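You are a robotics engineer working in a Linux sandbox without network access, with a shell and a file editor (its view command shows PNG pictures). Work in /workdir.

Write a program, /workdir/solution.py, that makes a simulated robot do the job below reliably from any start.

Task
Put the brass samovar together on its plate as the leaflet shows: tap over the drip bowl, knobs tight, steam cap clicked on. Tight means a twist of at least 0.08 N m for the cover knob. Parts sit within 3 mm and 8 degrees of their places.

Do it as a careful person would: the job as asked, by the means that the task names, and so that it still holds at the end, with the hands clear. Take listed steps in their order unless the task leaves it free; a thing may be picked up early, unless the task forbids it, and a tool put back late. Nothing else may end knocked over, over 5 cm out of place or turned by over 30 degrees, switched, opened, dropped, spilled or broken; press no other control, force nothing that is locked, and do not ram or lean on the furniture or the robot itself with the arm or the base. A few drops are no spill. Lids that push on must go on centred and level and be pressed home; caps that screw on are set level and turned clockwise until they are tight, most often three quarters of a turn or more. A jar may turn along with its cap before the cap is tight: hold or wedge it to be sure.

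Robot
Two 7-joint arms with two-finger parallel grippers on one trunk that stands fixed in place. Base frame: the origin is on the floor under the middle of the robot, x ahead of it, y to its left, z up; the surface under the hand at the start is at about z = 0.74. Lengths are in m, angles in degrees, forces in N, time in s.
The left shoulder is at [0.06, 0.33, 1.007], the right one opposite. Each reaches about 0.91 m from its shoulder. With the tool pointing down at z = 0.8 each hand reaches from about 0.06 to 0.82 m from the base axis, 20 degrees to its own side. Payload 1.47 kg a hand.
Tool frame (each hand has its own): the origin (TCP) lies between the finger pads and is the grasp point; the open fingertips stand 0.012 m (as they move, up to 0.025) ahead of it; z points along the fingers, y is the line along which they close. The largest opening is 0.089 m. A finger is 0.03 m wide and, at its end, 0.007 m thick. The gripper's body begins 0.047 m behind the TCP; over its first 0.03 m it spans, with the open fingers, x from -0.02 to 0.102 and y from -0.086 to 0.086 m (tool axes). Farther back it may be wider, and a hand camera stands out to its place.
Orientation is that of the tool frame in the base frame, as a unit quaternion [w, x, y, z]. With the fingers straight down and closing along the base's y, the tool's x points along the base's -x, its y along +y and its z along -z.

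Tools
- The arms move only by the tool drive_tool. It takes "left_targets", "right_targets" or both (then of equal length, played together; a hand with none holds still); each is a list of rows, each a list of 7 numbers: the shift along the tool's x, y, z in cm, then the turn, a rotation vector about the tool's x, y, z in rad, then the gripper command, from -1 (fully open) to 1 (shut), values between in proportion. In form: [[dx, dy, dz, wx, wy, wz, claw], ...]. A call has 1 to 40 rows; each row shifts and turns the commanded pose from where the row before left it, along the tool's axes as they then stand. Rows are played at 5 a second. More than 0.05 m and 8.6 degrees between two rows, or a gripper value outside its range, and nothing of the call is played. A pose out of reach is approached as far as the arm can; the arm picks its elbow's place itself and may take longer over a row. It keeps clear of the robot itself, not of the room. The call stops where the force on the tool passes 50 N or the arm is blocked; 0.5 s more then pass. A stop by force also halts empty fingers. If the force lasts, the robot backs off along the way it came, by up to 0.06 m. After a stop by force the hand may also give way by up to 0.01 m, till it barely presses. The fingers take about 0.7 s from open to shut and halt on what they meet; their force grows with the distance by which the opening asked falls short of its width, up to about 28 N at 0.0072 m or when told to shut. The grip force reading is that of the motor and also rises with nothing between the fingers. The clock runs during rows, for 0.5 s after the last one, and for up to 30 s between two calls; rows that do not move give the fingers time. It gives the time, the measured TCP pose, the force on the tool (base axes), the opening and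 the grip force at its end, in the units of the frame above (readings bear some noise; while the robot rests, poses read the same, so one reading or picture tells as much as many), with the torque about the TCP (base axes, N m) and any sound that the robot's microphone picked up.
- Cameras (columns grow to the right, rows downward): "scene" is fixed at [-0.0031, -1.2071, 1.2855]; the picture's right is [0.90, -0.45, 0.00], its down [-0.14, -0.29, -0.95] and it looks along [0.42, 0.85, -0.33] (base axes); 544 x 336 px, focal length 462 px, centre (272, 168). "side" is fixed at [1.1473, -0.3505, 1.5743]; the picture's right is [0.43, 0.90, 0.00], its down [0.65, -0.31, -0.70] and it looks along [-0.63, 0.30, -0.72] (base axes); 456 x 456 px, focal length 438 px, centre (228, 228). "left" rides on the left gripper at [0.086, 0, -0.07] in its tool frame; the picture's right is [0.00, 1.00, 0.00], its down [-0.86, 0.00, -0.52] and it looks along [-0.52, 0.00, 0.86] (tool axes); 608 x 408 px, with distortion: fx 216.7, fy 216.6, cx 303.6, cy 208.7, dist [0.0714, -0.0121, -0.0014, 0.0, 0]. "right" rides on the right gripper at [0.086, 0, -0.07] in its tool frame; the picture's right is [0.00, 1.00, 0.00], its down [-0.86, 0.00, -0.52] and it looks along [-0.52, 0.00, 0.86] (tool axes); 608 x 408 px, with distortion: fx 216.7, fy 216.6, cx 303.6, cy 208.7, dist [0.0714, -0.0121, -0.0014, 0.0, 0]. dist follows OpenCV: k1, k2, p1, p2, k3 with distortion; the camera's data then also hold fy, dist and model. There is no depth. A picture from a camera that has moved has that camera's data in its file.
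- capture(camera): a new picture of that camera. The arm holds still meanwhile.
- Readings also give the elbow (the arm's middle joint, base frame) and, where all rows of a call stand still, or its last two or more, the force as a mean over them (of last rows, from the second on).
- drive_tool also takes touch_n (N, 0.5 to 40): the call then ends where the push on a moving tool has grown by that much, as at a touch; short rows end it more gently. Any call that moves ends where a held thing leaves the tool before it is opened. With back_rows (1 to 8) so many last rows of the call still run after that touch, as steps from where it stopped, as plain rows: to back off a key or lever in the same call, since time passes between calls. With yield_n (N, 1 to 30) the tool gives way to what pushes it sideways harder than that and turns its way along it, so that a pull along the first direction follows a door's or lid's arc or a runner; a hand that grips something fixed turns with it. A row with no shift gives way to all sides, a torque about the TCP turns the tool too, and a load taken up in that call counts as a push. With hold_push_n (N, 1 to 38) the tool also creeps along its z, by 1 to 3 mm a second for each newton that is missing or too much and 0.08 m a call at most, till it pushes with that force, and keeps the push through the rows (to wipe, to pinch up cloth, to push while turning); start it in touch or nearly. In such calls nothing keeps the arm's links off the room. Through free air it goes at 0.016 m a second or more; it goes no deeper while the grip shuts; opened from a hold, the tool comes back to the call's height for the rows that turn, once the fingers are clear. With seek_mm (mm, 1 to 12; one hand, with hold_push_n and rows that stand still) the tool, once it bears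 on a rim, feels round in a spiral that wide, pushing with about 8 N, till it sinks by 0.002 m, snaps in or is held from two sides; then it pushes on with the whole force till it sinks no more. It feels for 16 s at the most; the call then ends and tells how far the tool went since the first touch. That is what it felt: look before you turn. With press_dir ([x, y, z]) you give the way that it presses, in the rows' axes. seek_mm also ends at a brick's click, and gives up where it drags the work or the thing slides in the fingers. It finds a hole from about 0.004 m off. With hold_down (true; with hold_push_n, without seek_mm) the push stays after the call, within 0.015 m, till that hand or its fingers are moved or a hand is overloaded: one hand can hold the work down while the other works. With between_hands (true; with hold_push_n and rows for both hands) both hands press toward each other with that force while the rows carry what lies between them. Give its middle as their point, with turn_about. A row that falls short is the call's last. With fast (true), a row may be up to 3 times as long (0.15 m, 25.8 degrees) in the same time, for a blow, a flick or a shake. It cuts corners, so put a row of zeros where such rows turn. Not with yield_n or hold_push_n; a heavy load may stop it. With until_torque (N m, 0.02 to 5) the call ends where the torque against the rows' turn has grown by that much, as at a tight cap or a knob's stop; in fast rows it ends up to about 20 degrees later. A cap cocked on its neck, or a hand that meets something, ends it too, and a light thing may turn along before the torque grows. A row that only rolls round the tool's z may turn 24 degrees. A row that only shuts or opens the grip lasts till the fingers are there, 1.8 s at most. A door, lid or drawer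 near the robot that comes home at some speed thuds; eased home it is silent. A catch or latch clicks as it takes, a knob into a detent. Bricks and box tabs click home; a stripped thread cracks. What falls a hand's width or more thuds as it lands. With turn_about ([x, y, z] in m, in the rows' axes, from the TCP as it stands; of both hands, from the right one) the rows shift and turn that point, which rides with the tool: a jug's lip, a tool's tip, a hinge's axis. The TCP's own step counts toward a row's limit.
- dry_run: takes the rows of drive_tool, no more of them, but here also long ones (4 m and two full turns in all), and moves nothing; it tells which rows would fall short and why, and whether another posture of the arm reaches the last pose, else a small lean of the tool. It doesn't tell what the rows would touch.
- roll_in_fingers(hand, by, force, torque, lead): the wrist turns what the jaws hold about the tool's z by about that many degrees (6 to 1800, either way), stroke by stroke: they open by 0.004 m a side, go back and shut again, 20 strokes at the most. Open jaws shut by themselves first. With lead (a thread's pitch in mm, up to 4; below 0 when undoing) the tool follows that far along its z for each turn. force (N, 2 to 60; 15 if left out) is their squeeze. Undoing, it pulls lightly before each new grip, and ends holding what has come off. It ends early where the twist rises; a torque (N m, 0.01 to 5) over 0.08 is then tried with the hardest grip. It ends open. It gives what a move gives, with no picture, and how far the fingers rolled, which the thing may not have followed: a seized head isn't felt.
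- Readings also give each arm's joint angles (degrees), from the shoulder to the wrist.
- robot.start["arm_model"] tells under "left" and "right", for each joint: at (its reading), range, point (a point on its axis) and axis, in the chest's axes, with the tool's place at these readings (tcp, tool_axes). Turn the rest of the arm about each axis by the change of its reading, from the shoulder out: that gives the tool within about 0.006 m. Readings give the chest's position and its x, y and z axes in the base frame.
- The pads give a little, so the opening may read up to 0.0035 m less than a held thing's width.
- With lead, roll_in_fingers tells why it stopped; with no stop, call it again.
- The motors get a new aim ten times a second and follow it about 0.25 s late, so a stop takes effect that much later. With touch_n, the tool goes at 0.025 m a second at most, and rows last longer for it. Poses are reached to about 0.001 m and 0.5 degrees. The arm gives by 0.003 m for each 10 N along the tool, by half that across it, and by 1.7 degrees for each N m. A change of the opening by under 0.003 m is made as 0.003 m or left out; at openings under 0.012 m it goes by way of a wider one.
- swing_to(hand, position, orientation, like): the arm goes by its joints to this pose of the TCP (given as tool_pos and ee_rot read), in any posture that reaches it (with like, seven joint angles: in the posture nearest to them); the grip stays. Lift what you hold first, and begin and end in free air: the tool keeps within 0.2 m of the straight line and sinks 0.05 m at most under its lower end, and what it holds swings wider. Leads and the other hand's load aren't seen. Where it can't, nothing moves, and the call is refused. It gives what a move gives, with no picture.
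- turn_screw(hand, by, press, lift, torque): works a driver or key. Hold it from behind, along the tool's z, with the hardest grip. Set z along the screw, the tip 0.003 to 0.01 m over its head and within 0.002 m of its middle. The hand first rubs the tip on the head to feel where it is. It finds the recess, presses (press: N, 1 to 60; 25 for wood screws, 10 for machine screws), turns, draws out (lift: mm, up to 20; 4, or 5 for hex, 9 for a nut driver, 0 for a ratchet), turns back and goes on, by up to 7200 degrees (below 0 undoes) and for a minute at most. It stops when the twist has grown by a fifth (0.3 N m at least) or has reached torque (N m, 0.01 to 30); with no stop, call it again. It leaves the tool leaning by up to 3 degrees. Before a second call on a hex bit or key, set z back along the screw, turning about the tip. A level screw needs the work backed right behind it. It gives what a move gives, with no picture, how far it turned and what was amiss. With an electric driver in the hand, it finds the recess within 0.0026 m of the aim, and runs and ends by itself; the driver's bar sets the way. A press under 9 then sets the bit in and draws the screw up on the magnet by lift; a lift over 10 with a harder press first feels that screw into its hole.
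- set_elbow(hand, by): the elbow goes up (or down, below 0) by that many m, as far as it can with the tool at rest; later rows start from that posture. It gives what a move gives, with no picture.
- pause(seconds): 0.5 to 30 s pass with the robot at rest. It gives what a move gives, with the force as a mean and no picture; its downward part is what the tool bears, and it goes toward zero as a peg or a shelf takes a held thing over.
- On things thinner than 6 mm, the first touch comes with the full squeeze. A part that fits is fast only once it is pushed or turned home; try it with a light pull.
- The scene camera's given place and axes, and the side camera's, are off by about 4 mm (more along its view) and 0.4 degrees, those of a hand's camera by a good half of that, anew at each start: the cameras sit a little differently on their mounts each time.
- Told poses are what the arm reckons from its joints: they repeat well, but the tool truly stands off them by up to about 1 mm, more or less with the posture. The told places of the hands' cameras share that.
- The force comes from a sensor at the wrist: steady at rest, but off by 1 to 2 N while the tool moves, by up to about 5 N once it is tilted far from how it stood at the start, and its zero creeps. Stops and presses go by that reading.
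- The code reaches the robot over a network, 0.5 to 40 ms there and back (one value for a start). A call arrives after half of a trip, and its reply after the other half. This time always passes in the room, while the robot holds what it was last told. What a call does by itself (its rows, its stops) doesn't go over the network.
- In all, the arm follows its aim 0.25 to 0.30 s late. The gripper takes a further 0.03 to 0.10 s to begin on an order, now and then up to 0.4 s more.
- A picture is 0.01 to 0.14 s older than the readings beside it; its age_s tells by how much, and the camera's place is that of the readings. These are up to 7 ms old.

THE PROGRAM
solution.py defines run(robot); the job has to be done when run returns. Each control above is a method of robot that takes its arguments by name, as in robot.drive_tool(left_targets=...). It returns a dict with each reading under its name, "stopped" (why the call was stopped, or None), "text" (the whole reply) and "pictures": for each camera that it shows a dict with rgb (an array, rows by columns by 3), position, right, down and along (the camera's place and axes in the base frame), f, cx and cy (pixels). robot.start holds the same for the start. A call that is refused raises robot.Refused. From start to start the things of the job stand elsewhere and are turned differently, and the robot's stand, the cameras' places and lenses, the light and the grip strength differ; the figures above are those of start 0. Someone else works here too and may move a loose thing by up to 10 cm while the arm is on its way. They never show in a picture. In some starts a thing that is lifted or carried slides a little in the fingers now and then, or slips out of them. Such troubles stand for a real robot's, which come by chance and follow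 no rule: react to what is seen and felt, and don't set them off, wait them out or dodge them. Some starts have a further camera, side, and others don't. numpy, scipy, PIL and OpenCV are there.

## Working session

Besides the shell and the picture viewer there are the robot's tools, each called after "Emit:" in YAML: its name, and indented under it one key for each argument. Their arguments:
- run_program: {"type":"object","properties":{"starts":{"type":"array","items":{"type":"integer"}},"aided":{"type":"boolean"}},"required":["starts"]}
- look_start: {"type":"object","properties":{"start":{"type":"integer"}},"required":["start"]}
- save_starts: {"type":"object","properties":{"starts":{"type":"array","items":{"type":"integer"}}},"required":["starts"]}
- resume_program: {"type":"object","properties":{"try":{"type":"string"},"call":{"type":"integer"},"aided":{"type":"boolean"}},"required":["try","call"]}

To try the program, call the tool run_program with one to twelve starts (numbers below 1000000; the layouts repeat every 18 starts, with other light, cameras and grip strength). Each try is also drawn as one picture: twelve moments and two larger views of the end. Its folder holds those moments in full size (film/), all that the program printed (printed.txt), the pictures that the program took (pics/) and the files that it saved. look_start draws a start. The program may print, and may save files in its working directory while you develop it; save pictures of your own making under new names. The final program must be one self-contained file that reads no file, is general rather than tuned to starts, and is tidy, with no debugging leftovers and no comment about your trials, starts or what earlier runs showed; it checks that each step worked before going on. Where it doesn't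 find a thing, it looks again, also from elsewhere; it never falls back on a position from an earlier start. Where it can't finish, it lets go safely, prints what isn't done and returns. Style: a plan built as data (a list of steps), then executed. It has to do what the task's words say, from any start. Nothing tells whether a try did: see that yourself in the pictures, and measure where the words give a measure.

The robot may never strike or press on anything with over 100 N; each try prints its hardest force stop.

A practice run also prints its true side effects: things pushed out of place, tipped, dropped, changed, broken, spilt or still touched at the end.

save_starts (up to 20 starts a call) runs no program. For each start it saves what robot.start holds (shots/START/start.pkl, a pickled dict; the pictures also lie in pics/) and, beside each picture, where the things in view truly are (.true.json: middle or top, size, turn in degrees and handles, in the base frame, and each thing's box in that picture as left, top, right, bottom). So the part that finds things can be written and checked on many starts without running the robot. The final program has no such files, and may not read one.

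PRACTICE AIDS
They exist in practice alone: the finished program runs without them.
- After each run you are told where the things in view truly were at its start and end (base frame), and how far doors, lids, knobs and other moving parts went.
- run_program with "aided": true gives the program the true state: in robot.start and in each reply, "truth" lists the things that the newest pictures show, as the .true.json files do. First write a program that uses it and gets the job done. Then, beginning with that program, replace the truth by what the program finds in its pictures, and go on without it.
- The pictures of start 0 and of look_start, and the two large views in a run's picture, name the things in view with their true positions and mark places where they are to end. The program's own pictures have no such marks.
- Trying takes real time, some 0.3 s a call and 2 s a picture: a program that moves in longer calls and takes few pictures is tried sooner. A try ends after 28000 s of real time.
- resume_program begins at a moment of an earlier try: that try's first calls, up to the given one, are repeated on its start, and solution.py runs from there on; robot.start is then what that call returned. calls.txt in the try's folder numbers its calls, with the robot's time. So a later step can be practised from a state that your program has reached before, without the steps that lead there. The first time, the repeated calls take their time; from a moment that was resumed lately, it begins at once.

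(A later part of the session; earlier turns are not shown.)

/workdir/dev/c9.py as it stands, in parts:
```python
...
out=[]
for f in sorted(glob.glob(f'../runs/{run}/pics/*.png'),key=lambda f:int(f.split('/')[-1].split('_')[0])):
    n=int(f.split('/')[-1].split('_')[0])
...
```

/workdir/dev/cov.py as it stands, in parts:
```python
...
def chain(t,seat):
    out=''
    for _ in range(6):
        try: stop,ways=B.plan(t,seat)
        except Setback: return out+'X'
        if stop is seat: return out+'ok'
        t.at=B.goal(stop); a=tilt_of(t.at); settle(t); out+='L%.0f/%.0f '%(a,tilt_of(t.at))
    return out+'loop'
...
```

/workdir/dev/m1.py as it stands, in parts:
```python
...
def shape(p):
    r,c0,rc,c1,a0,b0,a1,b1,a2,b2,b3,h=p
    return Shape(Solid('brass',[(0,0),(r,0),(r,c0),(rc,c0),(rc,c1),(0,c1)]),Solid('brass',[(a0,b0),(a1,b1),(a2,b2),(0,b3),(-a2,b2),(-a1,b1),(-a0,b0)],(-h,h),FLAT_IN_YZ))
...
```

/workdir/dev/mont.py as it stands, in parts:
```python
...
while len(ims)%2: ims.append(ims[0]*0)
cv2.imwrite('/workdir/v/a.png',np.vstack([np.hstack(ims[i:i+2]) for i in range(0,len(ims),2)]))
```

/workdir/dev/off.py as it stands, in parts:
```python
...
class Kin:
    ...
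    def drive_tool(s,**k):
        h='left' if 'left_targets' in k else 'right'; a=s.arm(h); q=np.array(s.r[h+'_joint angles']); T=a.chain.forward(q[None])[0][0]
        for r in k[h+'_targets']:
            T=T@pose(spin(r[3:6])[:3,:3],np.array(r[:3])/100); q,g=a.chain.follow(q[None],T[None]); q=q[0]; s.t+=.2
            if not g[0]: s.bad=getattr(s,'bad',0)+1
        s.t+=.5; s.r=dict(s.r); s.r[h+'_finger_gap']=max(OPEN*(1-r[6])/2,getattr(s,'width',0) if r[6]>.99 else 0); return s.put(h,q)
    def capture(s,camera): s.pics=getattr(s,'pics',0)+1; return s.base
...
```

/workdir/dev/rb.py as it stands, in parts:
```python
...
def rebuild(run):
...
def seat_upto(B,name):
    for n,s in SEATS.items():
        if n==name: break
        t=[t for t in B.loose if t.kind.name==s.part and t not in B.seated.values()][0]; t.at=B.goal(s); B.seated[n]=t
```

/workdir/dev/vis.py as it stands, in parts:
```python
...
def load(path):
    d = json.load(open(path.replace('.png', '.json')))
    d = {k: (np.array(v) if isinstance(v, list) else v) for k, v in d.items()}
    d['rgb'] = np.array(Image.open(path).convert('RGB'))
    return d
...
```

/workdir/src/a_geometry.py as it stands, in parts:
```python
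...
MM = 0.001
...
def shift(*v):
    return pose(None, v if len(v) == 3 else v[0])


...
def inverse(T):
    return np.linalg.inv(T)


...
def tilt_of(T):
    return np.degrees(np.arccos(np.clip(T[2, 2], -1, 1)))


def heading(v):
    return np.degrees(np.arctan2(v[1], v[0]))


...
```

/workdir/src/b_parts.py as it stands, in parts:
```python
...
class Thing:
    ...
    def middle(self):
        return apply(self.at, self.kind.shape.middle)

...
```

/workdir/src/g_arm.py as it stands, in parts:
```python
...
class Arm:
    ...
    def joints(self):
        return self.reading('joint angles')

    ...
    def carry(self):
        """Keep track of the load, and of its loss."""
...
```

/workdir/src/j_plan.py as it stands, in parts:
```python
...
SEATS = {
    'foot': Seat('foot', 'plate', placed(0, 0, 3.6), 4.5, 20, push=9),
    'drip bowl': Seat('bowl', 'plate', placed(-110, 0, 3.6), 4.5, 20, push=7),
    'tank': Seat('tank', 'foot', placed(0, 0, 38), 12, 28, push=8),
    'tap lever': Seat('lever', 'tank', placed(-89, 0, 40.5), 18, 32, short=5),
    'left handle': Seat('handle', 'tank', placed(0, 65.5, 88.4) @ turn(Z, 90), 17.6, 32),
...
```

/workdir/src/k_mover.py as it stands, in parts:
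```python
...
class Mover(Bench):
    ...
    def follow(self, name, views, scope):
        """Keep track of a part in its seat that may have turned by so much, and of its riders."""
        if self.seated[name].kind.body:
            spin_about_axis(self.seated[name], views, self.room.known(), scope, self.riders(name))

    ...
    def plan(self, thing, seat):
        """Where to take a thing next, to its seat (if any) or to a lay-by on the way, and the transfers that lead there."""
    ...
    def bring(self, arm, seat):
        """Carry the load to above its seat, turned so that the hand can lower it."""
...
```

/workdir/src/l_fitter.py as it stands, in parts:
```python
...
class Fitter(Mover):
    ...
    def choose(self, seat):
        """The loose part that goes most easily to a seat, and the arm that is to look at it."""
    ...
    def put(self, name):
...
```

Emit:
run_program:
  starts: [109,111,112,113,114,115,116,117,118,119]

```text
start 109: the program ran to its end; ended at 1148 s after 702 calls; force stops 0; side effects: none; picture: runs/044_start109/film.png
truly, at the start (base frame, m): keyhole plate middle [0.533, 0.03, 0.757], turned -90.0 degrees; samovar foot middle [0.51, 0.232, 0.777], turned -130.0 degrees; drip bowl middle [0.349, 0.297, 0.765], turned -36.0 degrees; samovar tank middle [0.751, 0.122, 0.802], turned -9.0 degrees; tap lever middle [0.64, 0.46, 0.777], turned 173.0 degrees; fire tube middle [0.613, 0.35, 0.822], turned 51.0 degrees; tank cover middle [0.445, -0.155, 0.763], turned -90.0 degrees; side handle middle [0.475, 0.437, 0.757], turned -173.0 degrees; side handle middle [0.477, -0.427, 0.754], turned -39.0 degrees; chimney crown middle [0.57, -0.12, 0.77], turned -90.0 degrees; little teapot middle [0.627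, -0.309, 0.786], turned -96.0 degrees; little teapot top middle [0.685, -0.159, 0.767], turned 109.0 degrees; cover knob middle [0.46, -0.363, 0.763], turned 0.0 degrees; cover knob middle [0.529, -0.378, 0.762], turned -130.0 degrees; steam cap middle [0.539, -0.318, 0.76], turned 166.0 degrees; samovar parts board middle [0.53, 0.03, 0.756], turned -90.0 degrees
truly, at the end (base frame, m): keyhole plate middle [0.534, 0.03, 0.757], turned -90.0 degrees; samovar foot middle [0.581, 0.03, 0.781], turned -130.0 degrees; drip bowl middle [0.471, 0.03, 0.773], turned -167.0 degrees; samovar tank middle [0.553, 0.028, 0.857], turned -88.0 degrees; tap lever middle [0.492, 0.026, 0.86], turned 93.0 degrees; fire tube middle [0.581, 0.029, 0.887], turned 80.0 degrees; tank cover middle [0.581, 0.029, 0.925], turned -90.0 degrees; side handle middle [0.578, 0.108, 0.899], turned 92.0 degrees; side handle middle [0.583, -0.05, 0.899], turned -88.0 degrees; chimney crown middle [0.581, 0.029, 0.963], turned -133.0 degrees; little teapot middle [0.58, 0.029, 1.005], turned -89.0 degrees; little teapot top middle [0.58, 0.029, 1.047], turned 125.0 degrees; cover knob middle [0.58, 0.076, 0.939], turned 128.0 degrees; cover knob middle [0.581, -0.018, 0.939], turned -74.0 degrees; steam cap middle [0.537, 0.029, 0.935], turned 161.0 degrees; churn crank middle [0.28, 0.676, 1.026], turned to 0.0 degrees (shut 0.0, open 360.0)
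truly, parts that move: churn crank turns from 0 (shut) to 360 (open) degrees: 0 at the start, 0 to 0 on the way, 0 at the end
The samovar is put together.

start 111: the program ran to its end; ended at 1246 s after 699 calls; force stops 0; side effects: none; picture: runs/044_start111/film.png
truly, at the start (base frame, m): keyhole plate middle [0.483, 0.13, 0.757], turned -90.0 degrees; samovar foot middle [0.347, 0.301, 0.777], turned 116.0 degrees; drip bowl middle [0.313, 0.411, 0.769], turned -3.0 degrees; samovar tank middle [0.639, 0.378, 0.814], turned 130.0 degrees; tap lever middle [0.384, 0.469, 0.777], turned -170.0 degrees; fire tube middle [0.508, 0.673, 0.759], turned 179.0 degrees; tank cover middle [0.395, -0.055, 0.763], turned -90.0 degrees; side handle middle [0.374, 0.61, 0.745], turned -65.0 degrees; side handle middle [0.549, -0.285, 0.757], turned -165.0 degrees; chimney crown middle [0.516, -0.047, 0.77], turned 69.0 degrees; little teapot middle [0.555, -0.155, 0.786], turned -173.0 degrees; little teapot top middle [0.668, 0.121, 0.761], turned -128.0 degrees; cover knob middle [0.491, -0.346, 0.75], turned -128.0 degrees; cover knob middle [0.426, -0.336, 0.75], turned 47.0 degrees; steam cap middle [0.411, -0.231, 0.76], turned 108.0 degrees; samovar parts board middle [0.48, 0.13, 0.756], turned -90.0 degrees
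truly, at the end (base frame, m): keyhole plate middle [0.486, 0.129, 0.757], turned -90.0 degrees; samovar foot middle [0.532, 0.128, 0.781], turned 87.0 degrees; drip bowl middle [0.422, 0.129, 0.773], turned -47.0 degrees; samovar tank middle [0.503, 0.128, 0.857], turned -90.0 degrees; tap lever middle [0.443, 0.128, 0.86], turned 88.0 degrees; fire tube middle [0.531, 0.127, 0.887], turned -76.0 degrees; tank cover middle [0.531, 0.127, 0.925], turned -90.0 degrees; side handle middle [0.531, 0.049, 0.899], turned -90.0 degrees; side handle middle [0.531, 0.207, 0.899], turned 90.0 degrees; chimney crown middle [0.531, 0.127, 0.963], turned 85.0 degrees; little teapot middle [0.531, 0.128, 1.005], turned -90.0 degrees; little teapot top middle [0.532, 0.128, 1.047], turned -11.0 degrees; cover knob middle [0.531, 0.174, 0.939], turned 153.0 degrees; cover knob middle [0.531, 0.08, 0.939], turned -61.0 degrees; steam cap middle [0.487, 0.127, 0.935], turned -123.0 degrees
truly, parts that move: churn crank turns from 0 (shut) to 360 (open) degrees: 0 at the start, 0 to 0 on the way, 0 at the end
The samovar is put together.

start 112: the program ran to its end; ended at 1185 s after 680 calls; force stops 0; side effects: none; picture: runs/044_start112/film.png
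truly, at the start (base frame, m): keyhole plate middle [0.633, -0.07, 0.757], turned -90.0 degrees; samovar foot middle [0.622, 0.117, 0.777], turned 77.0 degrees; drip bowl middle [0.463, 0.246, 0.769], turned 29.0 degrees; samovar tank middle [0.801, 0.153, 0.802], turned -80.0 degrees; tap lever middle [0.698, 0.382, 0.765], turned -148.0 degrees; fire tube middle [0.551, 0.394, 0.81], turned -81.0 degrees; tank cover middle [0.545, -0.255, 0.763], turned -90.0 degrees; side handle middle [0.63, 0.369, 0.75], turned 78.0 degrees; side handle middle [0.527, -0.361, 0.757], turned -77.0 degrees; chimney crown middle [0.668, -0.196, 0.77], turned -90.0 degrees; little teapot middle [0.73, -0.355, 0.786], turned -80.0 degrees; little teapot top middle [0.783, -0.229, 0.767], turned 162.0 degrees; cover knob middle [0.522, -0.481, 0.763], turned 22.0 degrees; cover knob middle [0.745, -0.461, 0.763], turned -80.0 degrees; steam cap middle [0.627, -0.41, 0.76], turned 36.0 degrees; samovar parts board middle [0.63, -0.07, 0.756], turned -90.0 degrees
truly, at the end (base frame, m): keyhole plate middle [0.634, -0.07, 0.757], turned -90.0 degrees; samovar foot middle [0.682, -0.07, 0.781], turned 64.0 degrees; drip bowl middle [0.571, -0.07, 0.773], turned 0.0 degrees; samovar tank middle [0.654, -0.07, 0.857], turned -90.0 degrees; tap lever middle [0.593, -0.07, 0.86], turned 91.0 degrees; fire tube middle [0.683, -0.07, 0.887], turned 162.0 degrees; tank cover middle [0.683, -0.07, 0.925], turned -90.0 degrees; side handle middle [0.683, -0.149, 0.899], turned -90.0 degrees; side handle middle [0.682, 0.009, 0.899], turned 90.0 degrees; chimney crown middle [0.683, -0.07, 0.963], turned -90.0 degrees; little teapot middle [0.682, -0.071, 1.005], turned -90.0 degrees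; little teapot top middle [0.682, -0.071, 1.047], turned 162.0 degrees; cover knob middle [0.683, -0.023, 0.939], turned 168.0 degrees; cover knob middle [0.683, -0.117, 0.939], turned -73.0 degrees; steam cap middle [0.639, -0.07, 0.935], turned 123.0 degrees; churn crank middle [0.38, 0.576, 1.026], turned to 0.0 degrees (shut 0.0, open 360.0)
truly, parts that move: churn crank turns from 0 (shut) to 360 (open) degrees: 0 at the start, 0 to 0 on the way, 0 at the end
put right handle: the handle 2 slipped out of the fingers
The samovar is put together.

start 113: the program ran to its end; ended at 1106 s after 664 calls; force stops 0; side effects: none; picture: runs/044_start113/film.png
truly, at the start (base frame, m): keyhole plate middle [0.533, 0.03, 0.757], turned -90.0 degrees; samovar foot middle [0.383, 0.2, 0.777], turned 169.0 degrees; drip bowl middle [0.376, 0.339, 0.769], turned 86.0 degrees; samovar tank middle [0.658, 0.26, 0.814], turned -131.0 degrees; tap lever middle [0.583, 0.421, 0.777], turned 79.0 degrees; fire tube middle [0.554, 0.57, 0.76], turned -180.0 degrees; tank cover middle [0.445, -0.155, 0.763], turned -90.0 degrees; side handle middle [0.634, 0.413, 0.769], turned -164.0 degrees; side handle middle [0.531, -0.191, 0.757], turned 176.0 degrees; chimney crown middle [0.57, -0.12, 0.77], turned -90.0 degrees; little teapot middle [0.667, -0.281, 0.786], turned 84.0 degrees; little teapot top middle [0.695, 0.105, 0.767], turned -87.0 degrees; cover knob middle [0.459, -0.444, 0.751], turned -97.0 degrees; cover knob middle [0.528, -0.439, 0.75], turned -94.0 degrees; steam cap middle [0.413, -0.372, 0.76], turned 1.0 degrees; samovar parts board middle [0.53, 0.03, 0.756], turned -90.0 degrees
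truly, at the end (base frame, m): keyhole plate middle [0.534, 0.03, 0.757], turned -90.0 degrees; samovar foot middle [0.581, 0.03, 0.781], turned 139.0 degrees; drip bowl middle [0.471, 0.03, 0.773], turned 132.0 degrees; samovar tank middle [0.554, 0.029, 0.857], turned -90.0 degrees; tap lever middle [0.493, 0.029, 0.86], turned 90.0 degrees; fire tube middle [0.582, 0.029, 0.887], turned 12.0 degrees; tank cover middle [0.581, 0.029, 0.925], turned -90.0 degrees; side handle middle [0.581, 0.109, 0.899], turned 90.0 degrees; side handle middle [0.582, -0.049, 0.899], turned -90.0 degrees; chimney crown middle [0.582, 0.029, 0.963], turned -105.0 degrees; little teapot middle [0.582, 0.03, 1.005], turned -90.0 degrees; little teapot top middle [0.582, 0.03, 1.047], turned -8.0 degrees; cover knob middle [0.581, -0.018, 0.939], turned 113.0 degrees; cover knob middle [0.581, 0.076, 0.939], turned 167.0 degrees; steam cap middle [0.537, 0.029, 0.935], turned -161.0 degrees; churn crank middle [0.28, 0.676, 1.026], turned to 0.0 degrees (shut 0.0, open 360.0)
truly, parts that move: churn crank turns from 0 (shut) to 360 (open) degrees: 0 at the start, 0 to 0 on the way, 0 at the end
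The samovar is put together.

start 114: the program ran to its end; ended at 1126 s after 654 calls; force stops 0; side effects: none; picture: runs/044_start114/film.png
truly, at the start (base frame, m): keyhole plate middle [0.433, 0.08, 0.757], turned -90.0 degrees; samovar foot middle [0.322, 0.254, 0.777], turned -60.0 degrees; drip bowl middle [0.287, 0.388, 0.769], turned -23.0 degrees; samovar tank middle [0.631, 0.317, 0.803], turned 168.0 degrees; tap lever middle [0.476, 0.462, 0.777], turned -24.0 degrees; fire tube middle [0.438, 0.552, 0.81], turned 0.0 degrees; tank cover middle [0.313, -0.096, 0.763], turned -17.0 degrees; side handle middle [0.385, 0.514, 0.757], turned -13.0 degrees; side handle middle [0.383, -0.294, 0.757], turned -177.0 degrees; chimney crown middle [0.47, -0.07, 0.77], turned -90.0 degrees; little teapot middle [0.52, -0.2, 0.786], turned -39.0 degrees; little teapot top middle [0.56, -0.06, 0.767], turned -90.0 degrees; cover knob middle [0.374, -0.347, 0.763], turned -58.0 degrees; cover knob middle [0.29, -0.382, 0.75], turned -103.0 degrees; steam cap middle [0.449, -0.403, 0.748], turned -166.0 degrees; samovar parts board middle [0.43, 0.08, 0.756], turned -90.0 degrees
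truly, at the end (base frame, m): keyhole plate middle [0.434, 0.08, 0.757], turned -90.0 degrees; samovar foot middle [0.481, 0.08, 0.781], turned -58.0 degrees; drip bowl middle [0.371, 0.08, 0.773], turned 37.0 degrees; samovar tank middle [0.453, 0.08, 0.857], turned -89.0 degrees; tap lever middle [0.392, 0.08, 0.86], turned -89.0 degrees; fire tube middle [0.482, 0.08, 0.887], turned -64.0 degrees; tank cover middle [0.482, 0.081, 0.925], turned -90.0 degrees; side handle middle [0.482, 0.001, 0.899], turned -89.0 degrees; side handle middle [0.48, 0.159, 0.899], turned 91.0 degrees; chimney crown middle [0.482, 0.079, 0.963], turned -56.0 degrees; little teapot middle [0.482, 0.08, 1.005], turned -90.0 degrees; little teapot top middle [0.482, 0.079, 1.047], turned -74.0 degrees; cover knob middle [0.482, 0.034, 0.939], turned -153.0 degrees; cover knob middle [0.482, 0.128, 0.939], turned 48.0 degrees; steam cap middle [0.438, 0.08, 0.935], turned -166.0 degrees; churn crank middle [0.18, 0.726, 1.026], turned to 0.0 degrees (shut 0.0, open 360.0)
truly, parts that move: churn crank turns from 0 (shut) to 360 (open) degrees: 0 at the start, 0 to 0 on the way, 0 at the end
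put right handle: no free way to bring the handle 2
The samovar is put together.

start 115: the program ran to its end; ended at 1223 s after 734 calls; force stops 0; side effects: none; picture: runs/044_start115/film.png
truly, at the start (base frame, m): keyhole plate middle [0.533, -0.07, 0.757], turned -90.0 degrees; samovar foot middle [0.366, 0.082, 0.777], turned -98.0 degrees; drip bowl middle [0.415, 0.233, 0.769], turned 44.0 degrees; samovar tank middle [0.739, 0.16, 0.802], turned -55.0 degrees; tap lever middle [0.429, 0.393, 0.765], turned -55.0 degrees; fire tube middle [0.591, 0.316, 0.822], turned -26.0 degrees; tank cover middle [0.386, -0.266, 0.763], turned -175.0 degrees; side handle middle [0.497, 0.352, 0.757], turned 15.0 degrees; side handle middle [0.681, -0.365, 0.757], turned 125.0 degrees; chimney crown middle [0.569, -0.236, 0.77], turned -93.0 degrees; little teapot middle [0.638, -0.499, 0.786], turned -180.0 degrees; little teapot top middle [0.687, -0.195, 0.767], turned -170.0 degrees; cover knob middle [0.503, -0.539, 0.75], turned 10.0 degrees; cover knob middle [0.463, -0.49, 0.763], turned 90.0 degrees; steam cap middle [0.506, -0.448, 0.76], turned 169.0 degrees; samovar parts board middle [0.53, -0.07, 0.756], turned -90.0 degrees
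truly, at the end (base frame, m): keyhole plate middle [0.534, -0.07, 0.757], turned -90.0 degrees; samovar foot middle [0.581, -0.071, 0.781], turned -125.0 degrees; drip bowl middle [0.471, -0.07, 0.773], turned 14.0 degrees; samovar tank middle [0.553, -0.072, 0.857], turned -89.0 degrees; tap lever middle [0.492, -0.073, 0.86], turned 92.0 degrees; fire tube middle [0.581, -0.071, 0.887], turned 23.0 degrees; tank cover middle [0.581, -0.071, 0.925], turned -89.0 degrees; side handle middle [0.583, -0.15, 0.899], turned -89.0 degrees; side handle middle [0.579, 0.008, 0.899], turned 91.0 degrees; chimney crown middle [0.581, -0.071, 0.963], turned -78.0 degrees; little teapot middle [0.581, -0.07, 1.005], turned -89.0 degrees; little teapot top middle [0.581, -0.071, 1.047], turned -154.0 degrees; cover knob middle [0.579, -0.024, 0.939], turned 154.0 degrees; cover knob middle [0.582, -0.118, 0.939], turned -42.0 degrees; steam cap middle [0.537, -0.072, 0.935], turned 146.0 degrees; churn crank middle [0.28, 0.576, 1.026], turned to 0.0 degrees (shut 0.0, open 360.0)
truly, parts that move: churn crank turns from 0 (shut) to 360 (open) degrees: 0 at the start, 0 to 0 on the way, 0 at the end
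put right handle: no free way to bring the handle 2
put steam cap: the cap 1 is not where it was
The samovar is put together.

start 116: the program ran to its end; ended at 1258 s after 733 calls; force stops 0; side effects: none; picture: runs/044_start116/film.png
truly, at the start (base frame, m): keyhole plate middle [0.583, 0.03, 0.757], turned -90.0 degrees; samovar foot middle [0.463, 0.181, 0.777], turned 75.0 degrees; drip bowl middle [0.47, 0.305, 0.769], turned -90.0 degrees; samovar tank middle [0.73, 0.242, 0.814], turned -36.0 degrees; tap lever middle [0.636, 0.436, 0.777], turned 100.0 degrees; fire tube middle [0.628, 0.553, 0.76], turned 0.0 degrees; tank cover middle [0.495, -0.155, 0.763], turned -90.0 degrees; side handle middle [0.484, 0.458, 0.757], turned 22.0 degrees; side handle middle [0.475, -0.386, 0.757], turned 62.0 degrees; chimney crown middle [0.618, -0.154, 0.77], turned 149.0 degrees; little teapot middle [0.653, -0.36, 0.786], turned 143.0 degrees; little teapot top middle [0.801, 0.065, 0.755], turned -108.0 degrees; cover knob middle [0.698, -0.235, 0.762], turned 144.0 degrees; cover knob middle [0.594, -0.227, 0.762], turned 15.0 degrees; steam cap middle [0.463, -0.239, 0.76], turned -2.0 degrees; samovar parts board middle [0.58, 0.03, 0.756], turned -90.0 degrees
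truly, at the end (base frame, m): keyhole plate middle [0.584, 0.03, 0.757], turned -90.0 degrees; samovar foot middle [0.631, 0.03, 0.781], turned 31.0 degrees; drip bowl middle [0.52, 0.031, 0.773], turned -75.0 degrees; samovar tank middle [0.603, 0.031, 0.857], turned -89.0 degrees; tap lever middle [0.542, 0.03, 0.86], turned 90.0 degrees; fire tube middle [0.631, 0.031, 0.887], turned -131.0 degrees; tank cover middle [0.631, 0.031, 0.925], turned -88.0 degrees; side handle middle [0.632, -0.048, 0.899], turned -89.0 degrees; side handle middle [0.63, 0.11, 0.899], turned 91.0 degrees; chimney crown middle [0.631, 0.031, 0.963], turned 162.0 degrees; little teapot middle [0.631, 0.032, 1.005], turned -89.0 degrees; little teapot top middle [0.631, 0.031, 1.047], turned -78.0 degrees; cover knob middle [0.633, -0.016, 0.939], turned -105.0 degrees; cover knob middle [0.629, 0.078, 0.939], turned -178.0 degrees; steam cap middle [0.587, 0.03, 0.935], turned -115.0 degrees
truly, parts that move: churn paddle turns from 0 (shut) to 360 (open) degrees: 0 at the start, 0 to 0 on the way, 0 at the end; churn crank turns from 0 (shut) to 360 (open) degrees: 0 at the start, 0 to 0 on the way, 0 at the end
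put tap lever: the lever 1 slipped out of the fingers
put crown: the crown 1 slipped out of the fingers
The samovar is put together.

start 117: the program ran to its end; ended at 1021 s after 613 calls; force stops 0; side effects: none; picture: runs/044_start117/film.png
truly, at the start (base frame, m): keyhole plate middle [0.583, 0.13, 0.757], turned -90.0 degrees; samovar foot middle [0.555, 0.288, 0.777], turned -84.0 degrees; drip bowl middle [0.423, 0.375, 0.769], turned -165.0 degrees; samovar tank middle [0.814, 0.414, 0.802], turned 120.0 degrees; tap lever middle [0.535, 0.591, 0.765], turned -85.0 degrees; fire tube middle [0.659, 0.482, 0.822], turned -37.0 degrees; tank cover middle [0.495, -0.055, 0.763], turned -90.0 degrees; side handle middle [0.562, 0.42, 0.757], turned -111.0 degrees; side handle middle [0.586, -0.309, 0.755], turned -151.0 degrees; chimney crown middle [0.417, 0.072, 0.77], turned 165.0 degrees; little teapot middle [0.718, -0.195, 0.786], turned -90.0 degrees; little teapot top middle [0.71, -0.01, 0.767], turned -90.0 degrees; cover knob middle [0.482, -0.277, 0.762], turned 54.0 degrees; cover knob middle [0.468, -0.326, 0.75], turned 89.0 degrees; steam cap middle [0.672, -0.309, 0.76], turned 2.0 degrees; samovar parts board middle [0.58, 0.13, 0.756], turned -90.0 degrees
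truly, at the end (base frame, m): keyhole plate middle [0.584, 0.13, 0.757], turned -90.0 degrees; samovar foot middle [0.63, 0.131, 0.781], turned -111.0 degrees; drip bowl middle [0.52, 0.131, 0.773], turned -164.0 degrees; samovar tank middle [0.601, 0.132, 0.857], turned -90.0 degrees; tap lever middle [0.54, 0.132, 0.86], turned -90.0 degrees; fire tube middle [0.63, 0.132, 0.887], turned -66.0 degrees; tank cover middle [0.63, 0.132, 0.925], turned -90.0 degrees; side handle middle [0.629, 0.211, 0.899], turned 90.0 degrees; side handle middle [0.63, 0.053, 0.899], turned -90.0 degrees; chimney crown middle [0.63, 0.132, 0.963], turned -90.0 degrees; little teapot middle [0.63, 0.132, 1.005], turned -90.0 degrees; little teapot top middle [0.63, 0.131, 1.047], turned -119.0 degrees; cover knob middle [0.63, 0.179, 0.939], turned 154.0 degrees; cover knob middle [0.629, 0.085, 0.939], turned -89.0 degrees; steam cap middle [0.586, 0.132, 0.935], turned -179.0 degrees; churn crank middle [0.33, 0.776, 1.026], turned to 0.0 degrees (shut 0.0, open 360.0)
truly, parts that move: churn paddle turns from 0 (shut) to 360 (open) degrees: 0 at the start, 0 to 0 on the way, 0 at the end; churn crank turns from 0 (shut) to 360 (open) degrees: 0 at the start, 0 to 0 on the way, 0 at the end
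The samovar is put together.

start 118: the program ran to its end; ended at 1231 s after 680 calls; force stops 0; side effects: none; picture: runs/044_start118/film.png
truly, at the start (base frame, m): keyhole plate middle [0.583, -0.02, 0.757], turned -90.0 degrees; samovar foot middle [0.48, 0.14, 0.777], turned -90.0 degrees; drip bowl middle [0.429, 0.244, 0.769], turned -176.0 degrees; samovar tank middle [0.7, 0.235, 0.814], turned -96.0 degrees; tap lever middle [0.513, 0.457, 0.765], turned -21.0 degrees; fire tube middle [0.568, 0.417, 0.822], turned 174.0 degrees; tank cover middle [0.495, -0.205, 0.763], turned -90.0 degrees; side handle middle [0.65, 0.386, 0.766], turned 108.0 degrees; side handle middle [0.586, -0.414, 0.768], turned 127.0 degrees; chimney crown middle [0.62, -0.17, 0.77], turned -90.0 degrees; little teapot middle [0.67, -0.274, 0.786], turned 167.0 degrees; little teapot top middle [0.71, -0.16, 0.767], turned -90.0 degrees; cover knob middle [0.502, -0.437, 0.763], turned 74.0 degrees; cover knob middle [0.66, -0.379, 0.763], turned -47.0 degrees; steam cap middle [0.687, -0.418, 0.76], turned 30.0 degrees; samovar parts board middle [0.58, -0.02, 0.756], turned -90.0 degrees
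truly, at the end (base frame, m): keyhole plate middle [0.584, -0.02, 0.757], turned -90.0 degrees; samovar foot middle [0.631, -0.02, 0.781], turned -106.0 degrees; drip bowl middle [0.52, -0.021, 0.773], turned 109.0 degrees; samovar tank middle [0.603, -0.02, 0.857], turned -91.0 degrees; tap lever middle [0.542, -0.018, 0.86], turned -91.0 degrees; fire tube middle [0.631, -0.021, 0.887], turned 51.0 degrees; tank cover middle [0.63, -0.02, 0.925], turned -91.0 degrees; side handle middle [0.63, -0.099, 0.899], turned -91.0 degrees; side handle middle [0.632, 0.059, 0.899], turned 89.0 degrees; chimney crown middle [0.631, -0.021, 0.963], turned -90.0 degrees; little teapot middle [0.631, -0.02, 1.005], turned -91.0 degrees; little teapot top middle [0.631, -0.021, 1.047], turned -90.0 degrees; cover knob middle [0.63, -0.067, 0.939], turned -76.0 degrees; cover knob middle [0.631, 0.027, 0.939], turned 149.0 degrees; steam cap middle [0.586, -0.019, 0.935], turned 121.0 degrees; churn crank middle [0.33, 0.626, 1.026], turned to 0.0 degrees (shut 0.0, open 360.0)
truly, parts that move: churn crank turns from 0 (shut) to 360 (open) degrees: 0 at the start, 0 to 0 on the way, 0 at the end
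The samovar is put together.

start 119: the program ran to its end; ended at 1180 s after 683 calls; force stops 0; side effects: none; picture: runs/044_start119/film.png
truly, at the start (base frame, m): keyhole plate middle [0.489, -0.022, 0.757], turned -90.0 degrees; samovar foot middle [0.386, 0.138, 0.777], turned -90.0 degrees; drip bowl middle [0.337, 0.261, 0.769], turned -109.0 degrees; samovar tank middle [0.693, 0.173, 0.802], turned -13.0 degrees; tap lever middle [0.45, 0.339, 0.777], turned 148.0 degrees; fire tube middle [0.54, 0.364, 0.822], turned 24.0 degrees; tank cover middle [0.341, -0.201, 0.763], turned 23.0 degrees; side handle middle [0.468, 0.42, 0.756], turned 10.0 degrees; side handle middle [0.347, -0.403, 0.757], turned -179.0 degrees; chimney crown middle [0.474, -0.16, 0.77], turned -103.0 degrees; little teapot middle [0.533, -0.503, 0.774], turned -14.0 degrees; little teapot top middle [0.616, -0.162, 0.767], turned -90.0 degrees; cover knob middle [0.476, -0.368, 0.763], turned 138.0 degrees; cover knob middle [0.431, -0.371, 0.763], turned -80.0 degrees; steam cap middle [0.571, -0.41, 0.76], turned -119.0 degrees; samovar parts board middle [0.486, -0.022, 0.756], turned -90.0 degrees
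truly, at the end (base frame, m): keyhole plate middle [0.49, -0.022, 0.757], turned -90.0 degrees; samovar foot middle [0.537, -0.022, 0.781], turned -119.0 degrees; drip bowl middle [0.427, -0.022, 0.773], turned 131.0 degrees; samovar tank middle [0.51, -0.021, 0.857], turned -92.0 degrees; tap lever middle [0.449, -0.019, 0.86], turned 90.0 degrees; fire tube middle [0.538, -0.022, 0.887], turned 65.0 degrees; tank cover middle [0.537, -0.022, 0.925], turned -91.0 degrees; side handle middle [0.54, 0.057, 0.899], turned 88.0 degrees; side handle middle [0.535, -0.101, 0.899], turned -92.0 degrees; chimney crown middle [0.537, -0.022, 0.963], turned 165.0 degrees; little teapot middle [0.537, -0.022, 1.005], turned -91.0 degrees; little teapot top middle [0.537, -0.023, 1.047], turned -77.0 degrees; cover knob middle [0.538, 0.025, 0.939], turned 92.0 degrees; cover knob middle [0.536, -0.069, 0.939], turned -62.0 degrees; steam cap middle [0.493, -0.021, 0.935], turned 135.0 degrees; churn crank middle [0.23, 0.626, 1.026], turned to 0.0 degrees (shut 0.0, open 360.0)
truly, parts that move: churn crank turns from 0 (shut) to 360 (open) degrees: 0 at the start, 0 to 0 on the way, 0 at the end
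put crown: the crown 1 is not where it was
The samovar is put together.
```

```bash
cd /workdir; cp -r src src_bak7; ls runs/044_start109/film; python3 - <<'E'
import cv2,glob,numpy as np
ims=[]
for d in sorted(glob.glob('/workdir/runs/044_*')):
    im=cv2.imread(d+'/film.png'); print(im.shape)
    break
E
```

```text
00_0s.png
01_37s.png
02_100s.png
03_142s.png
04_197s.png
05_280s.png
06_354s.png
07_494s.png
08_677s.png
09_840s.png
10_982s.png
11_1148s.png
(1000, 1280, 3)
```

View /workdir/runs/044_start116/film.png

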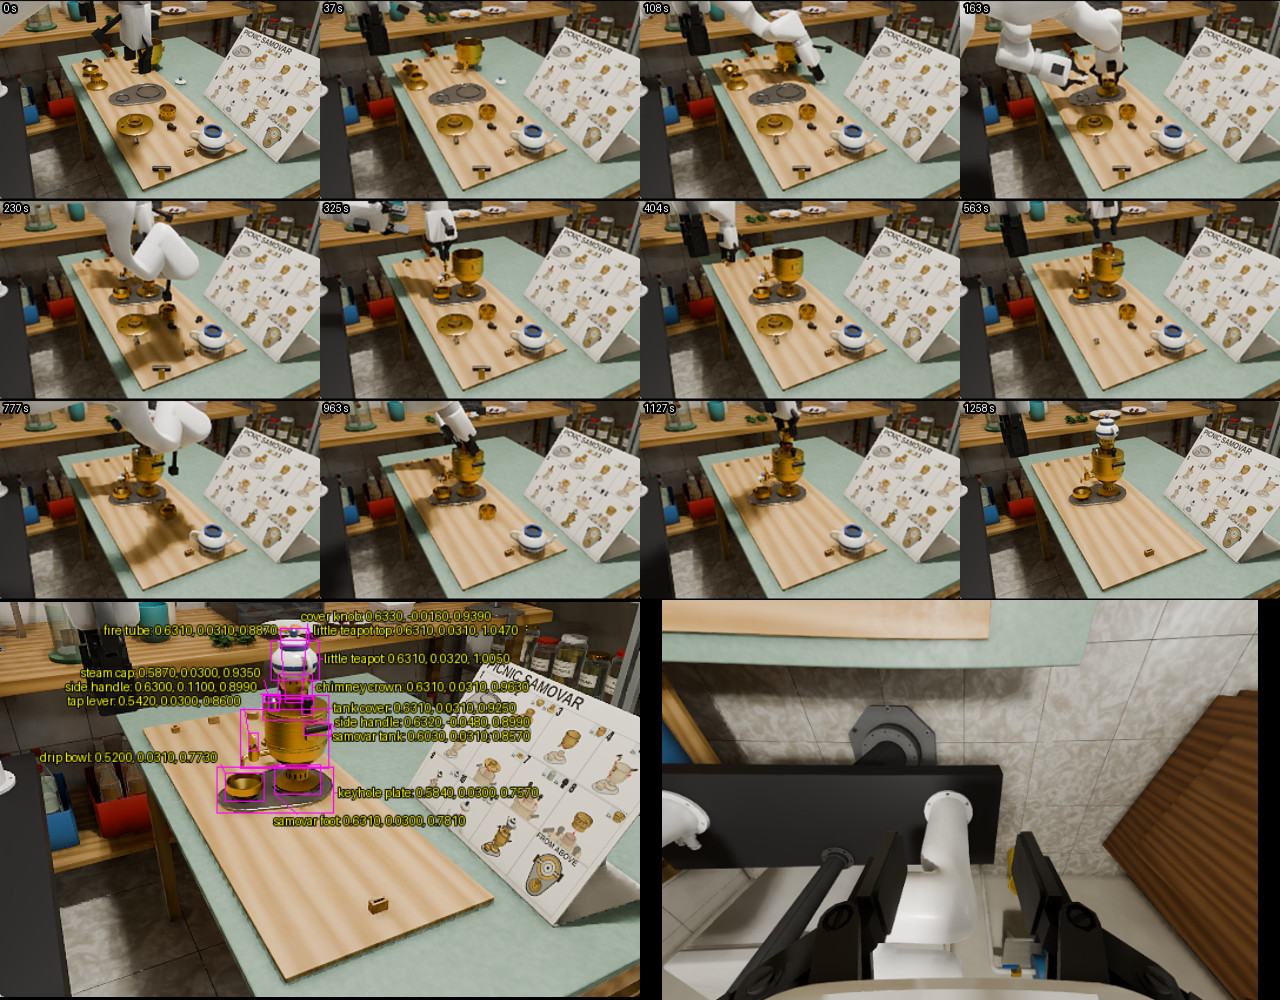

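```bash
cd /workdir; python3 - <<'E'
import cv2,glob,numpy as np
ims=[]
for d in sorted(glob.glob('/workdir/runs/044_*')):
    f=sorted(glob.glob(d+'/pics/*.png'),key=lambda f:int(f.split('/')[-1].split('_')[0]))
    im=cv2.imread(sorted(glob.glob(d+'/film/*.png'))[-1]); h,w=im.shape[:2]; im=cv2.resize(im[:int(h*.75),int(w*.2):int(w*.7)],(320,300),interpolation=cv2.INTER_CUBIC); cv2.putText(im,d[-3:],(4,16),0,.6,(0,255,255),2); ims.append(im)
cv2.imwrite('/workdir/v/a.png',np.vstack([np.hstack(ims[:5]),np.hstack(ims[5:])]))
E
cd runs; for r in 041_*; do echo "$r $(grep -A1 '# sits tank' $r/log.txt | grep off | tr '\n' ' ') | $(grep -A1 '# sits cover' $r/log.txt | grep off | tr '\n' ' ')"; done; cd ../dev; cat > y1.py <<'E'
from off import *
for d in sorted(glob.glob('../runs/041_*')):
    out=[]
    for f in sorted(glob.glob(d+'/state_*.pkl'),key=lambda f:int(f.split('_')[-1][:-4])):
        S=pickle.load(open(f,'rb'))
        if 'tank' in S['seated']:
            o=inverse(S['things']['plate'])@S['things']['tank 1']; out.append('%.1f'%heading(o[:3,0]))
    print(d[-7:],' '.join(out),(o[:2,3]*1000).round(1))
E
python3 y1.py
```

```text
041_start72    # off [-0.3  0.3  1.1] 0.1 -0.2  |    # off [-0.  -0.2 -0.4] 0.4 0.6 
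041_start74    # off [0.4 0.5 1.4] 0.4 0.2  |    # off [-0.2  0.2 -1.7] 0.5 -0.8 
041_start75    # off [-0.3  0.2  0.9] 0.3 -0.1  |    # off [-0.7  0.4 -0.6] 0.7 -0.0 
041_start77    # off [0.3 0.1 1.5] 0.1 -0.2  |    # off [ 0.6 -0.5 -0.7] 0.2 0.0 
041_start78    # off [ 0.4 -0.6  0.8] 0.1 -0.0  |    # off [-0.4 -0.  -0.7] 0.3 0.1 
041_start81    # off [-0.9  0.5  1.5] 0.2 -0.1  |    # off [ 0.  -0.7 -0.2] 0.1 -0.3 
041_start84    # off [-0.6 -0.3  1.6] 0.0 0.0  |    # off [-0.3  0.1 -0.6] 0.3 0.5 
041_start87    # off [ 0.1 -0.   1.3] 0.1 0.1  |    # off [-0.2  0.1 -1. ] 1.0 0.0 
start72 0.2 0.1 0.5 0.5 0.4 0.4 0.1 0.2 0.7 0.7 0.7 -0.0 -0.0 -0.0 -0.0 -0.0 -0.0 -0.0 -0.0 1.5 1.5 1.5 1.2 1.2 1.2 1.2 [-2.2  0.3]
start74 -0.7 -0.9 -0.2 -0.2 0.0 0.1 0.1 -0.4 0.2 0.2 0.2 -0.0 -0.0 -0.3 -0.3 -0.3 -0.3 -0.3 -0.3 -0.3 -0.3 -0.3 -0.3 -0.3 -0.3 1.0 1.0 1.0 1.0 0.5 0.5 0.7 [-1.3 -3.5]
start75 -0.2 -0.0 0.0 0.0 0.0 0.0 -0.4 -0.4 -0.4 -0.4 -0.4 -0.4 -0.4 -0.4 -0.4 -0.4 -0.4 -0.4 -0.4 -0.4 -0.4 -0.4 [-2.2  2.5]
start77 -0.1 -0.1 0.1 -0.4 -0.0 -0.0 -0.0 -0.0 -0.0 -0.0 -0.0 -0.0 -0.0 -0.0 -0.0 0.2 [ 0.4 -0.7]
start78 -0.2 0.3 0.3 0.0 -0.4 -0.4 0.1 -0.5 -0.4 -0.4 -0.4 -0.4 -0.4 -0.4 -0.4 -0.4 -0.4 -0.4 -0.4 -0.4 -0.4 -0.2 [-0.2  0.1]
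start81 0.0 0.6 0.3 0.3 -0.2 -0.4 -0.4 -0.4 -0.7 -0.7 -0.7 -0.7 -0.7 -0.7 -0.7 -0.7 -0.7 -0.7 -0.7 -0.7 -0.7 -1.7 [-0.6 -0. ]
start84 -0.4 -0.4 0.1 -0.5 -0.4 -1.5 -0.7 -0.7 -0.7 -0.7 -0.7 -0.7 -0.2 -0.2 -0.2 -0.2 -0.2 -0.2 -0.2 0.0 [-0.9 -0.1]
start87 0.6 0.6 0.6 1.3 1.0 1.5 1.6 1.6 1.6 1.8 1.8 1.8 1.8 1.8 1.8 1.8 1.8 2.1 2.1 2.1 2.1 2.1 2.1 2.1 2.1 1.3 [ 0.6 -0.7]
```

View /workdir/v/a.png

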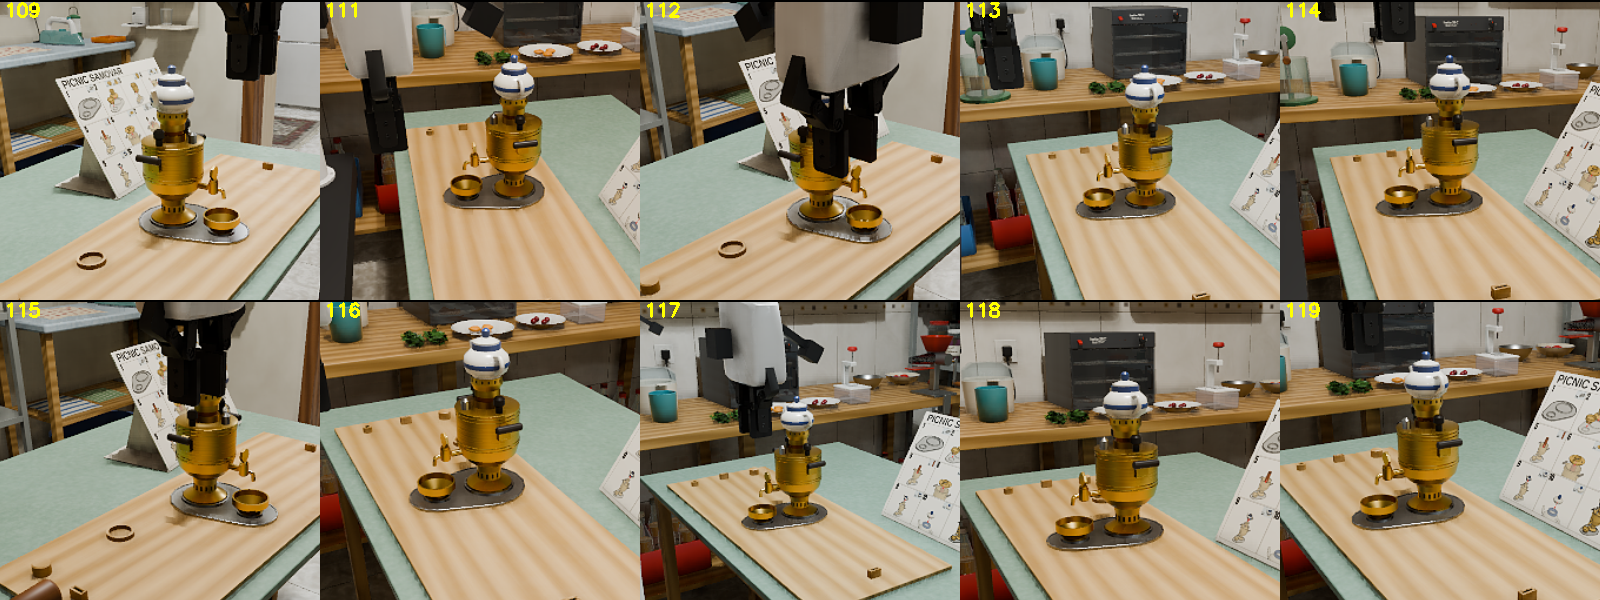

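```bash
cd /workdir/dev; cat > y2.py <<'E'
from rb import *
run=sys.argv[1]; B=rebuild(run); n=int(run.split('start')[1])
seat_upto(B,'right handle'); seat=SEATS['right handle']
thing,arm=B.choose(seat); print(thing.name,thing.middle.round(3),round(tilt_of(thing.at)))
stop,ways=B.plan(thing,seat); print(stop is seat,len(ways))
seen=set(); at0=thing.at
for w in ways[:12]:
    a=w.arm; thing.at=at0
    q=a.chain.follow(w.back[None],(w.at@w.grip)[None])[0]; q=a.chain.follow(q,(shift(Z*w.rise)@w.at@w.grip)[None])[0][0]
    B.link.readings=B.link.robot.put(a.side,q); B.link.readings[a.side+'_finger_gap']=w.hold.width*MM; B.link.robot.r=B.link.readings
    a.load=thing; a.in_hand=inverse(w.held); a.held_at=a.gap; a.aim=a.tool; a.carry()
    c=time.process_time()
    try: B.bring(a,stop); r='ok'
    except Setback as e: r=str(e)
    print(a.side,round(w.cost,1),w.hold.centre,'lean',round(180-tilt_of(w.at@w.grip)),'in part',round(180-tilt_of(w.grip)),(inverse(w.grip)[:3,3]*1000).round(),q.round(),r,a.joints.round(),round(time.process_time()-c))
    a.load=None
E
(timeout 250 python3 y2.py 044_start114 > a.txt 2>&1 &); timeout 250 python3 y2.py 044_start115 > b.txt 2>&1; sleep 8; tail -14 a.txt; tail -14 b.txt
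```

```text
handle 2 [0.383 0.513 0.757] 44
False 24
left 14.3 (0, 0, 15) lean 26 in part 70 [19.  0. 24.] [ -45.   10.  -11.  140. -126.  -32. -116.] ok [-10.   1.  -3. 144.  24.  56.  30.] 0
left 14.3 (0, 0, 15) lean 26 in part 70 [19.  0. 24.] [ -44.   10.  -13.  140. -126.  -33. -116.] ok [-10.   1.  -3. 144.  24.  56.  30.] 0
left 14.3 (0, 0, 15) lean 26 in part 70 [19.  0. 24.] [ -41.   10.  -15.  140. -125.  -33. -117.] ok [-10.   1.  -3. 144.  24.  56.  30.] 0
left 14.7 (0, 0, 15) lean 26 in part 70 [24.  0. 24.] [ -44.   10.  -12.  139. -127.  -33. -114.] ok [ -9.  -0.  -3. 145.  24.  57.  31.] 0
left 14.7 (0, 0, 15) lean 26 in part 70 [24.  0. 24.] [ -43.   10.  -13.  139. -126.  -33. -114.] ok [ -9.  -0.  -3. 145.  24.  57.  31.] 0
left 14.7 (0, 0, 15) lean 26 in part 70 [24.  0. 24.] [ -40.   10.  -16.  139. -126.  -33. -115.] ok [ -9.  -0.  -3. 145.  24.  57.  31.] 0
left 15.1 (0, 0, 15) lean 26 in part 70 [-19.  -0.  24.] [ -43.   10.  -13.  140. -126.  -33.   64.] ok [ -11.    1.   -2.  144.   24.   56. -150.] 0
left 15.1 (0, 0, 15) lean 26 in part 70 [-19.  -0.  24.] [ -44.   10.  -12.  140. -126.  -33.   64.] ok [ -11.    1.   -2.  144.   24.   56. -150.] 0
left 15.1 (0, 0, 15) lean 26 in part 70 [-19.  -0.  24.] [ -40.   10.  -16.  140. -125.  -33.   63.] ok [ -11.    1.   -2.  144.   24.   56. -150.] 0
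left 15.3 (0, 0, 15) lean 26 in part 70 [-19.  -0.  28.] [ -40.    9.  -16.  140. -126.  -33.   64.] ok [ -11.    0.   -2.  144.   23.   57. -150.] 0
left 15.4 (0, 0, 15) lean 26 in part 70 [24.  0. 28.] [ -43.    9.  -12.  139. -128.  -33. -113.] ok [-10.  -0.  -3. 144.  23.  57.  31.] 0
left 15.4 (0, 0, 15) lean 26 in part 70 [24.  0. 28.] [ -43.    9.  -13.  139. -128.  -33. -113.] ok [-10.  -0.  -3. 144.  23.  57.  31.] 0
handle 2 [0.499 0.35  0.757] 44
False 140
left 6.9 (0, 0, 15) lean 14 in part 30 [-8. -0. 32.] [ -5.  15.   1. 122.   3.  57.   9.] ok [ 17.  15.   3. 124.  -4.  54.  -8.] 0
left 6.9 (0, 0, 15) lean 14 in part 30 [-2. -0. 32.] [ -5.  14.   1. 123.   3.  57.   9.] ok [ 17.  14.   3. 125.  -4.  54.  -8.] 0
left 6.9 (0, 0, 15) lean 14 in part 30 [-8. -0. 32.] [ -7.  15.   3. 122.   2.  57.   9.] ok [ 17.  15.   3. 124.  -4.  54.  -8.] 0
left 6.9 (0, 0, 15) lean 14 in part 30 [-2. -0. 32.] [ -7.  14.   3. 123.   2.  57.   9.] ok [ 17.  14.   3. 125.  -4.  54.  -8.] 0
left 6.9 (0, 0, 15) lean 14 in part 30 [-8. -0. 32.] [  1.  15.  -5. 122.   5.  57.   7.] ok [ 17.  15.   3. 124.  -4.  54.  -8.] 0
left 6.9 (0, 0, 15) lean 14 in part 30 [-2. -0. 32.] [  2.  14.  -5. 123.   5.  57.   8.] ok [ 17.  14.   3. 125.  -4.  54.  -8.] 0
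left 7.4 (0, 0, 15) lean 14 in part 30 [-8. -0. 36.] [ -5.  15.   1. 121.   3.  58.   9.] ok [ 17.  15.   3. 124.  -4.  55.  -8.] 0
left 7.4 (0, 0, 15) lean 14 in part 30 [-8. -0. 36.] [ -7.  15.   3. 121.   2.  58.   9.] ok [ 17.  15.   3. 124.  -4.  55.  -8.] 0
left 7.4 (0, 0, 15) lean 14 in part 30 [-8. -0. 36.] [  1.  15.  -5. 121.   5.  58.   7.] ok [ 17.  15.   3. 124.  -4.  55.  -8.] 0
left 7.4 (0, 0, 15) lean 4 in part 40 [-10.  -0.  30.] [ -4.   8.   1. 132.   1.  43.  11.] ok [ 16.   8.   3. 134.  -2.  40. -11.] 0
left 7.4 (0, 0, 15) lean 4 in part 40 [-10.  -0.  30.] [ -4.   8.   1. 132.   1.  43.  11.] ok [ 16.   8.   3. 134.  -2.  40. -11.] 0
left 7.4 (0, 0, 15) lean 4 in part 40 [-10.  -0.  30.] [  2.   8.  -4. 132.   2.  43.  10.] ok [ 16.   8.   3. 134.  -2.  40. -11.] 0
```

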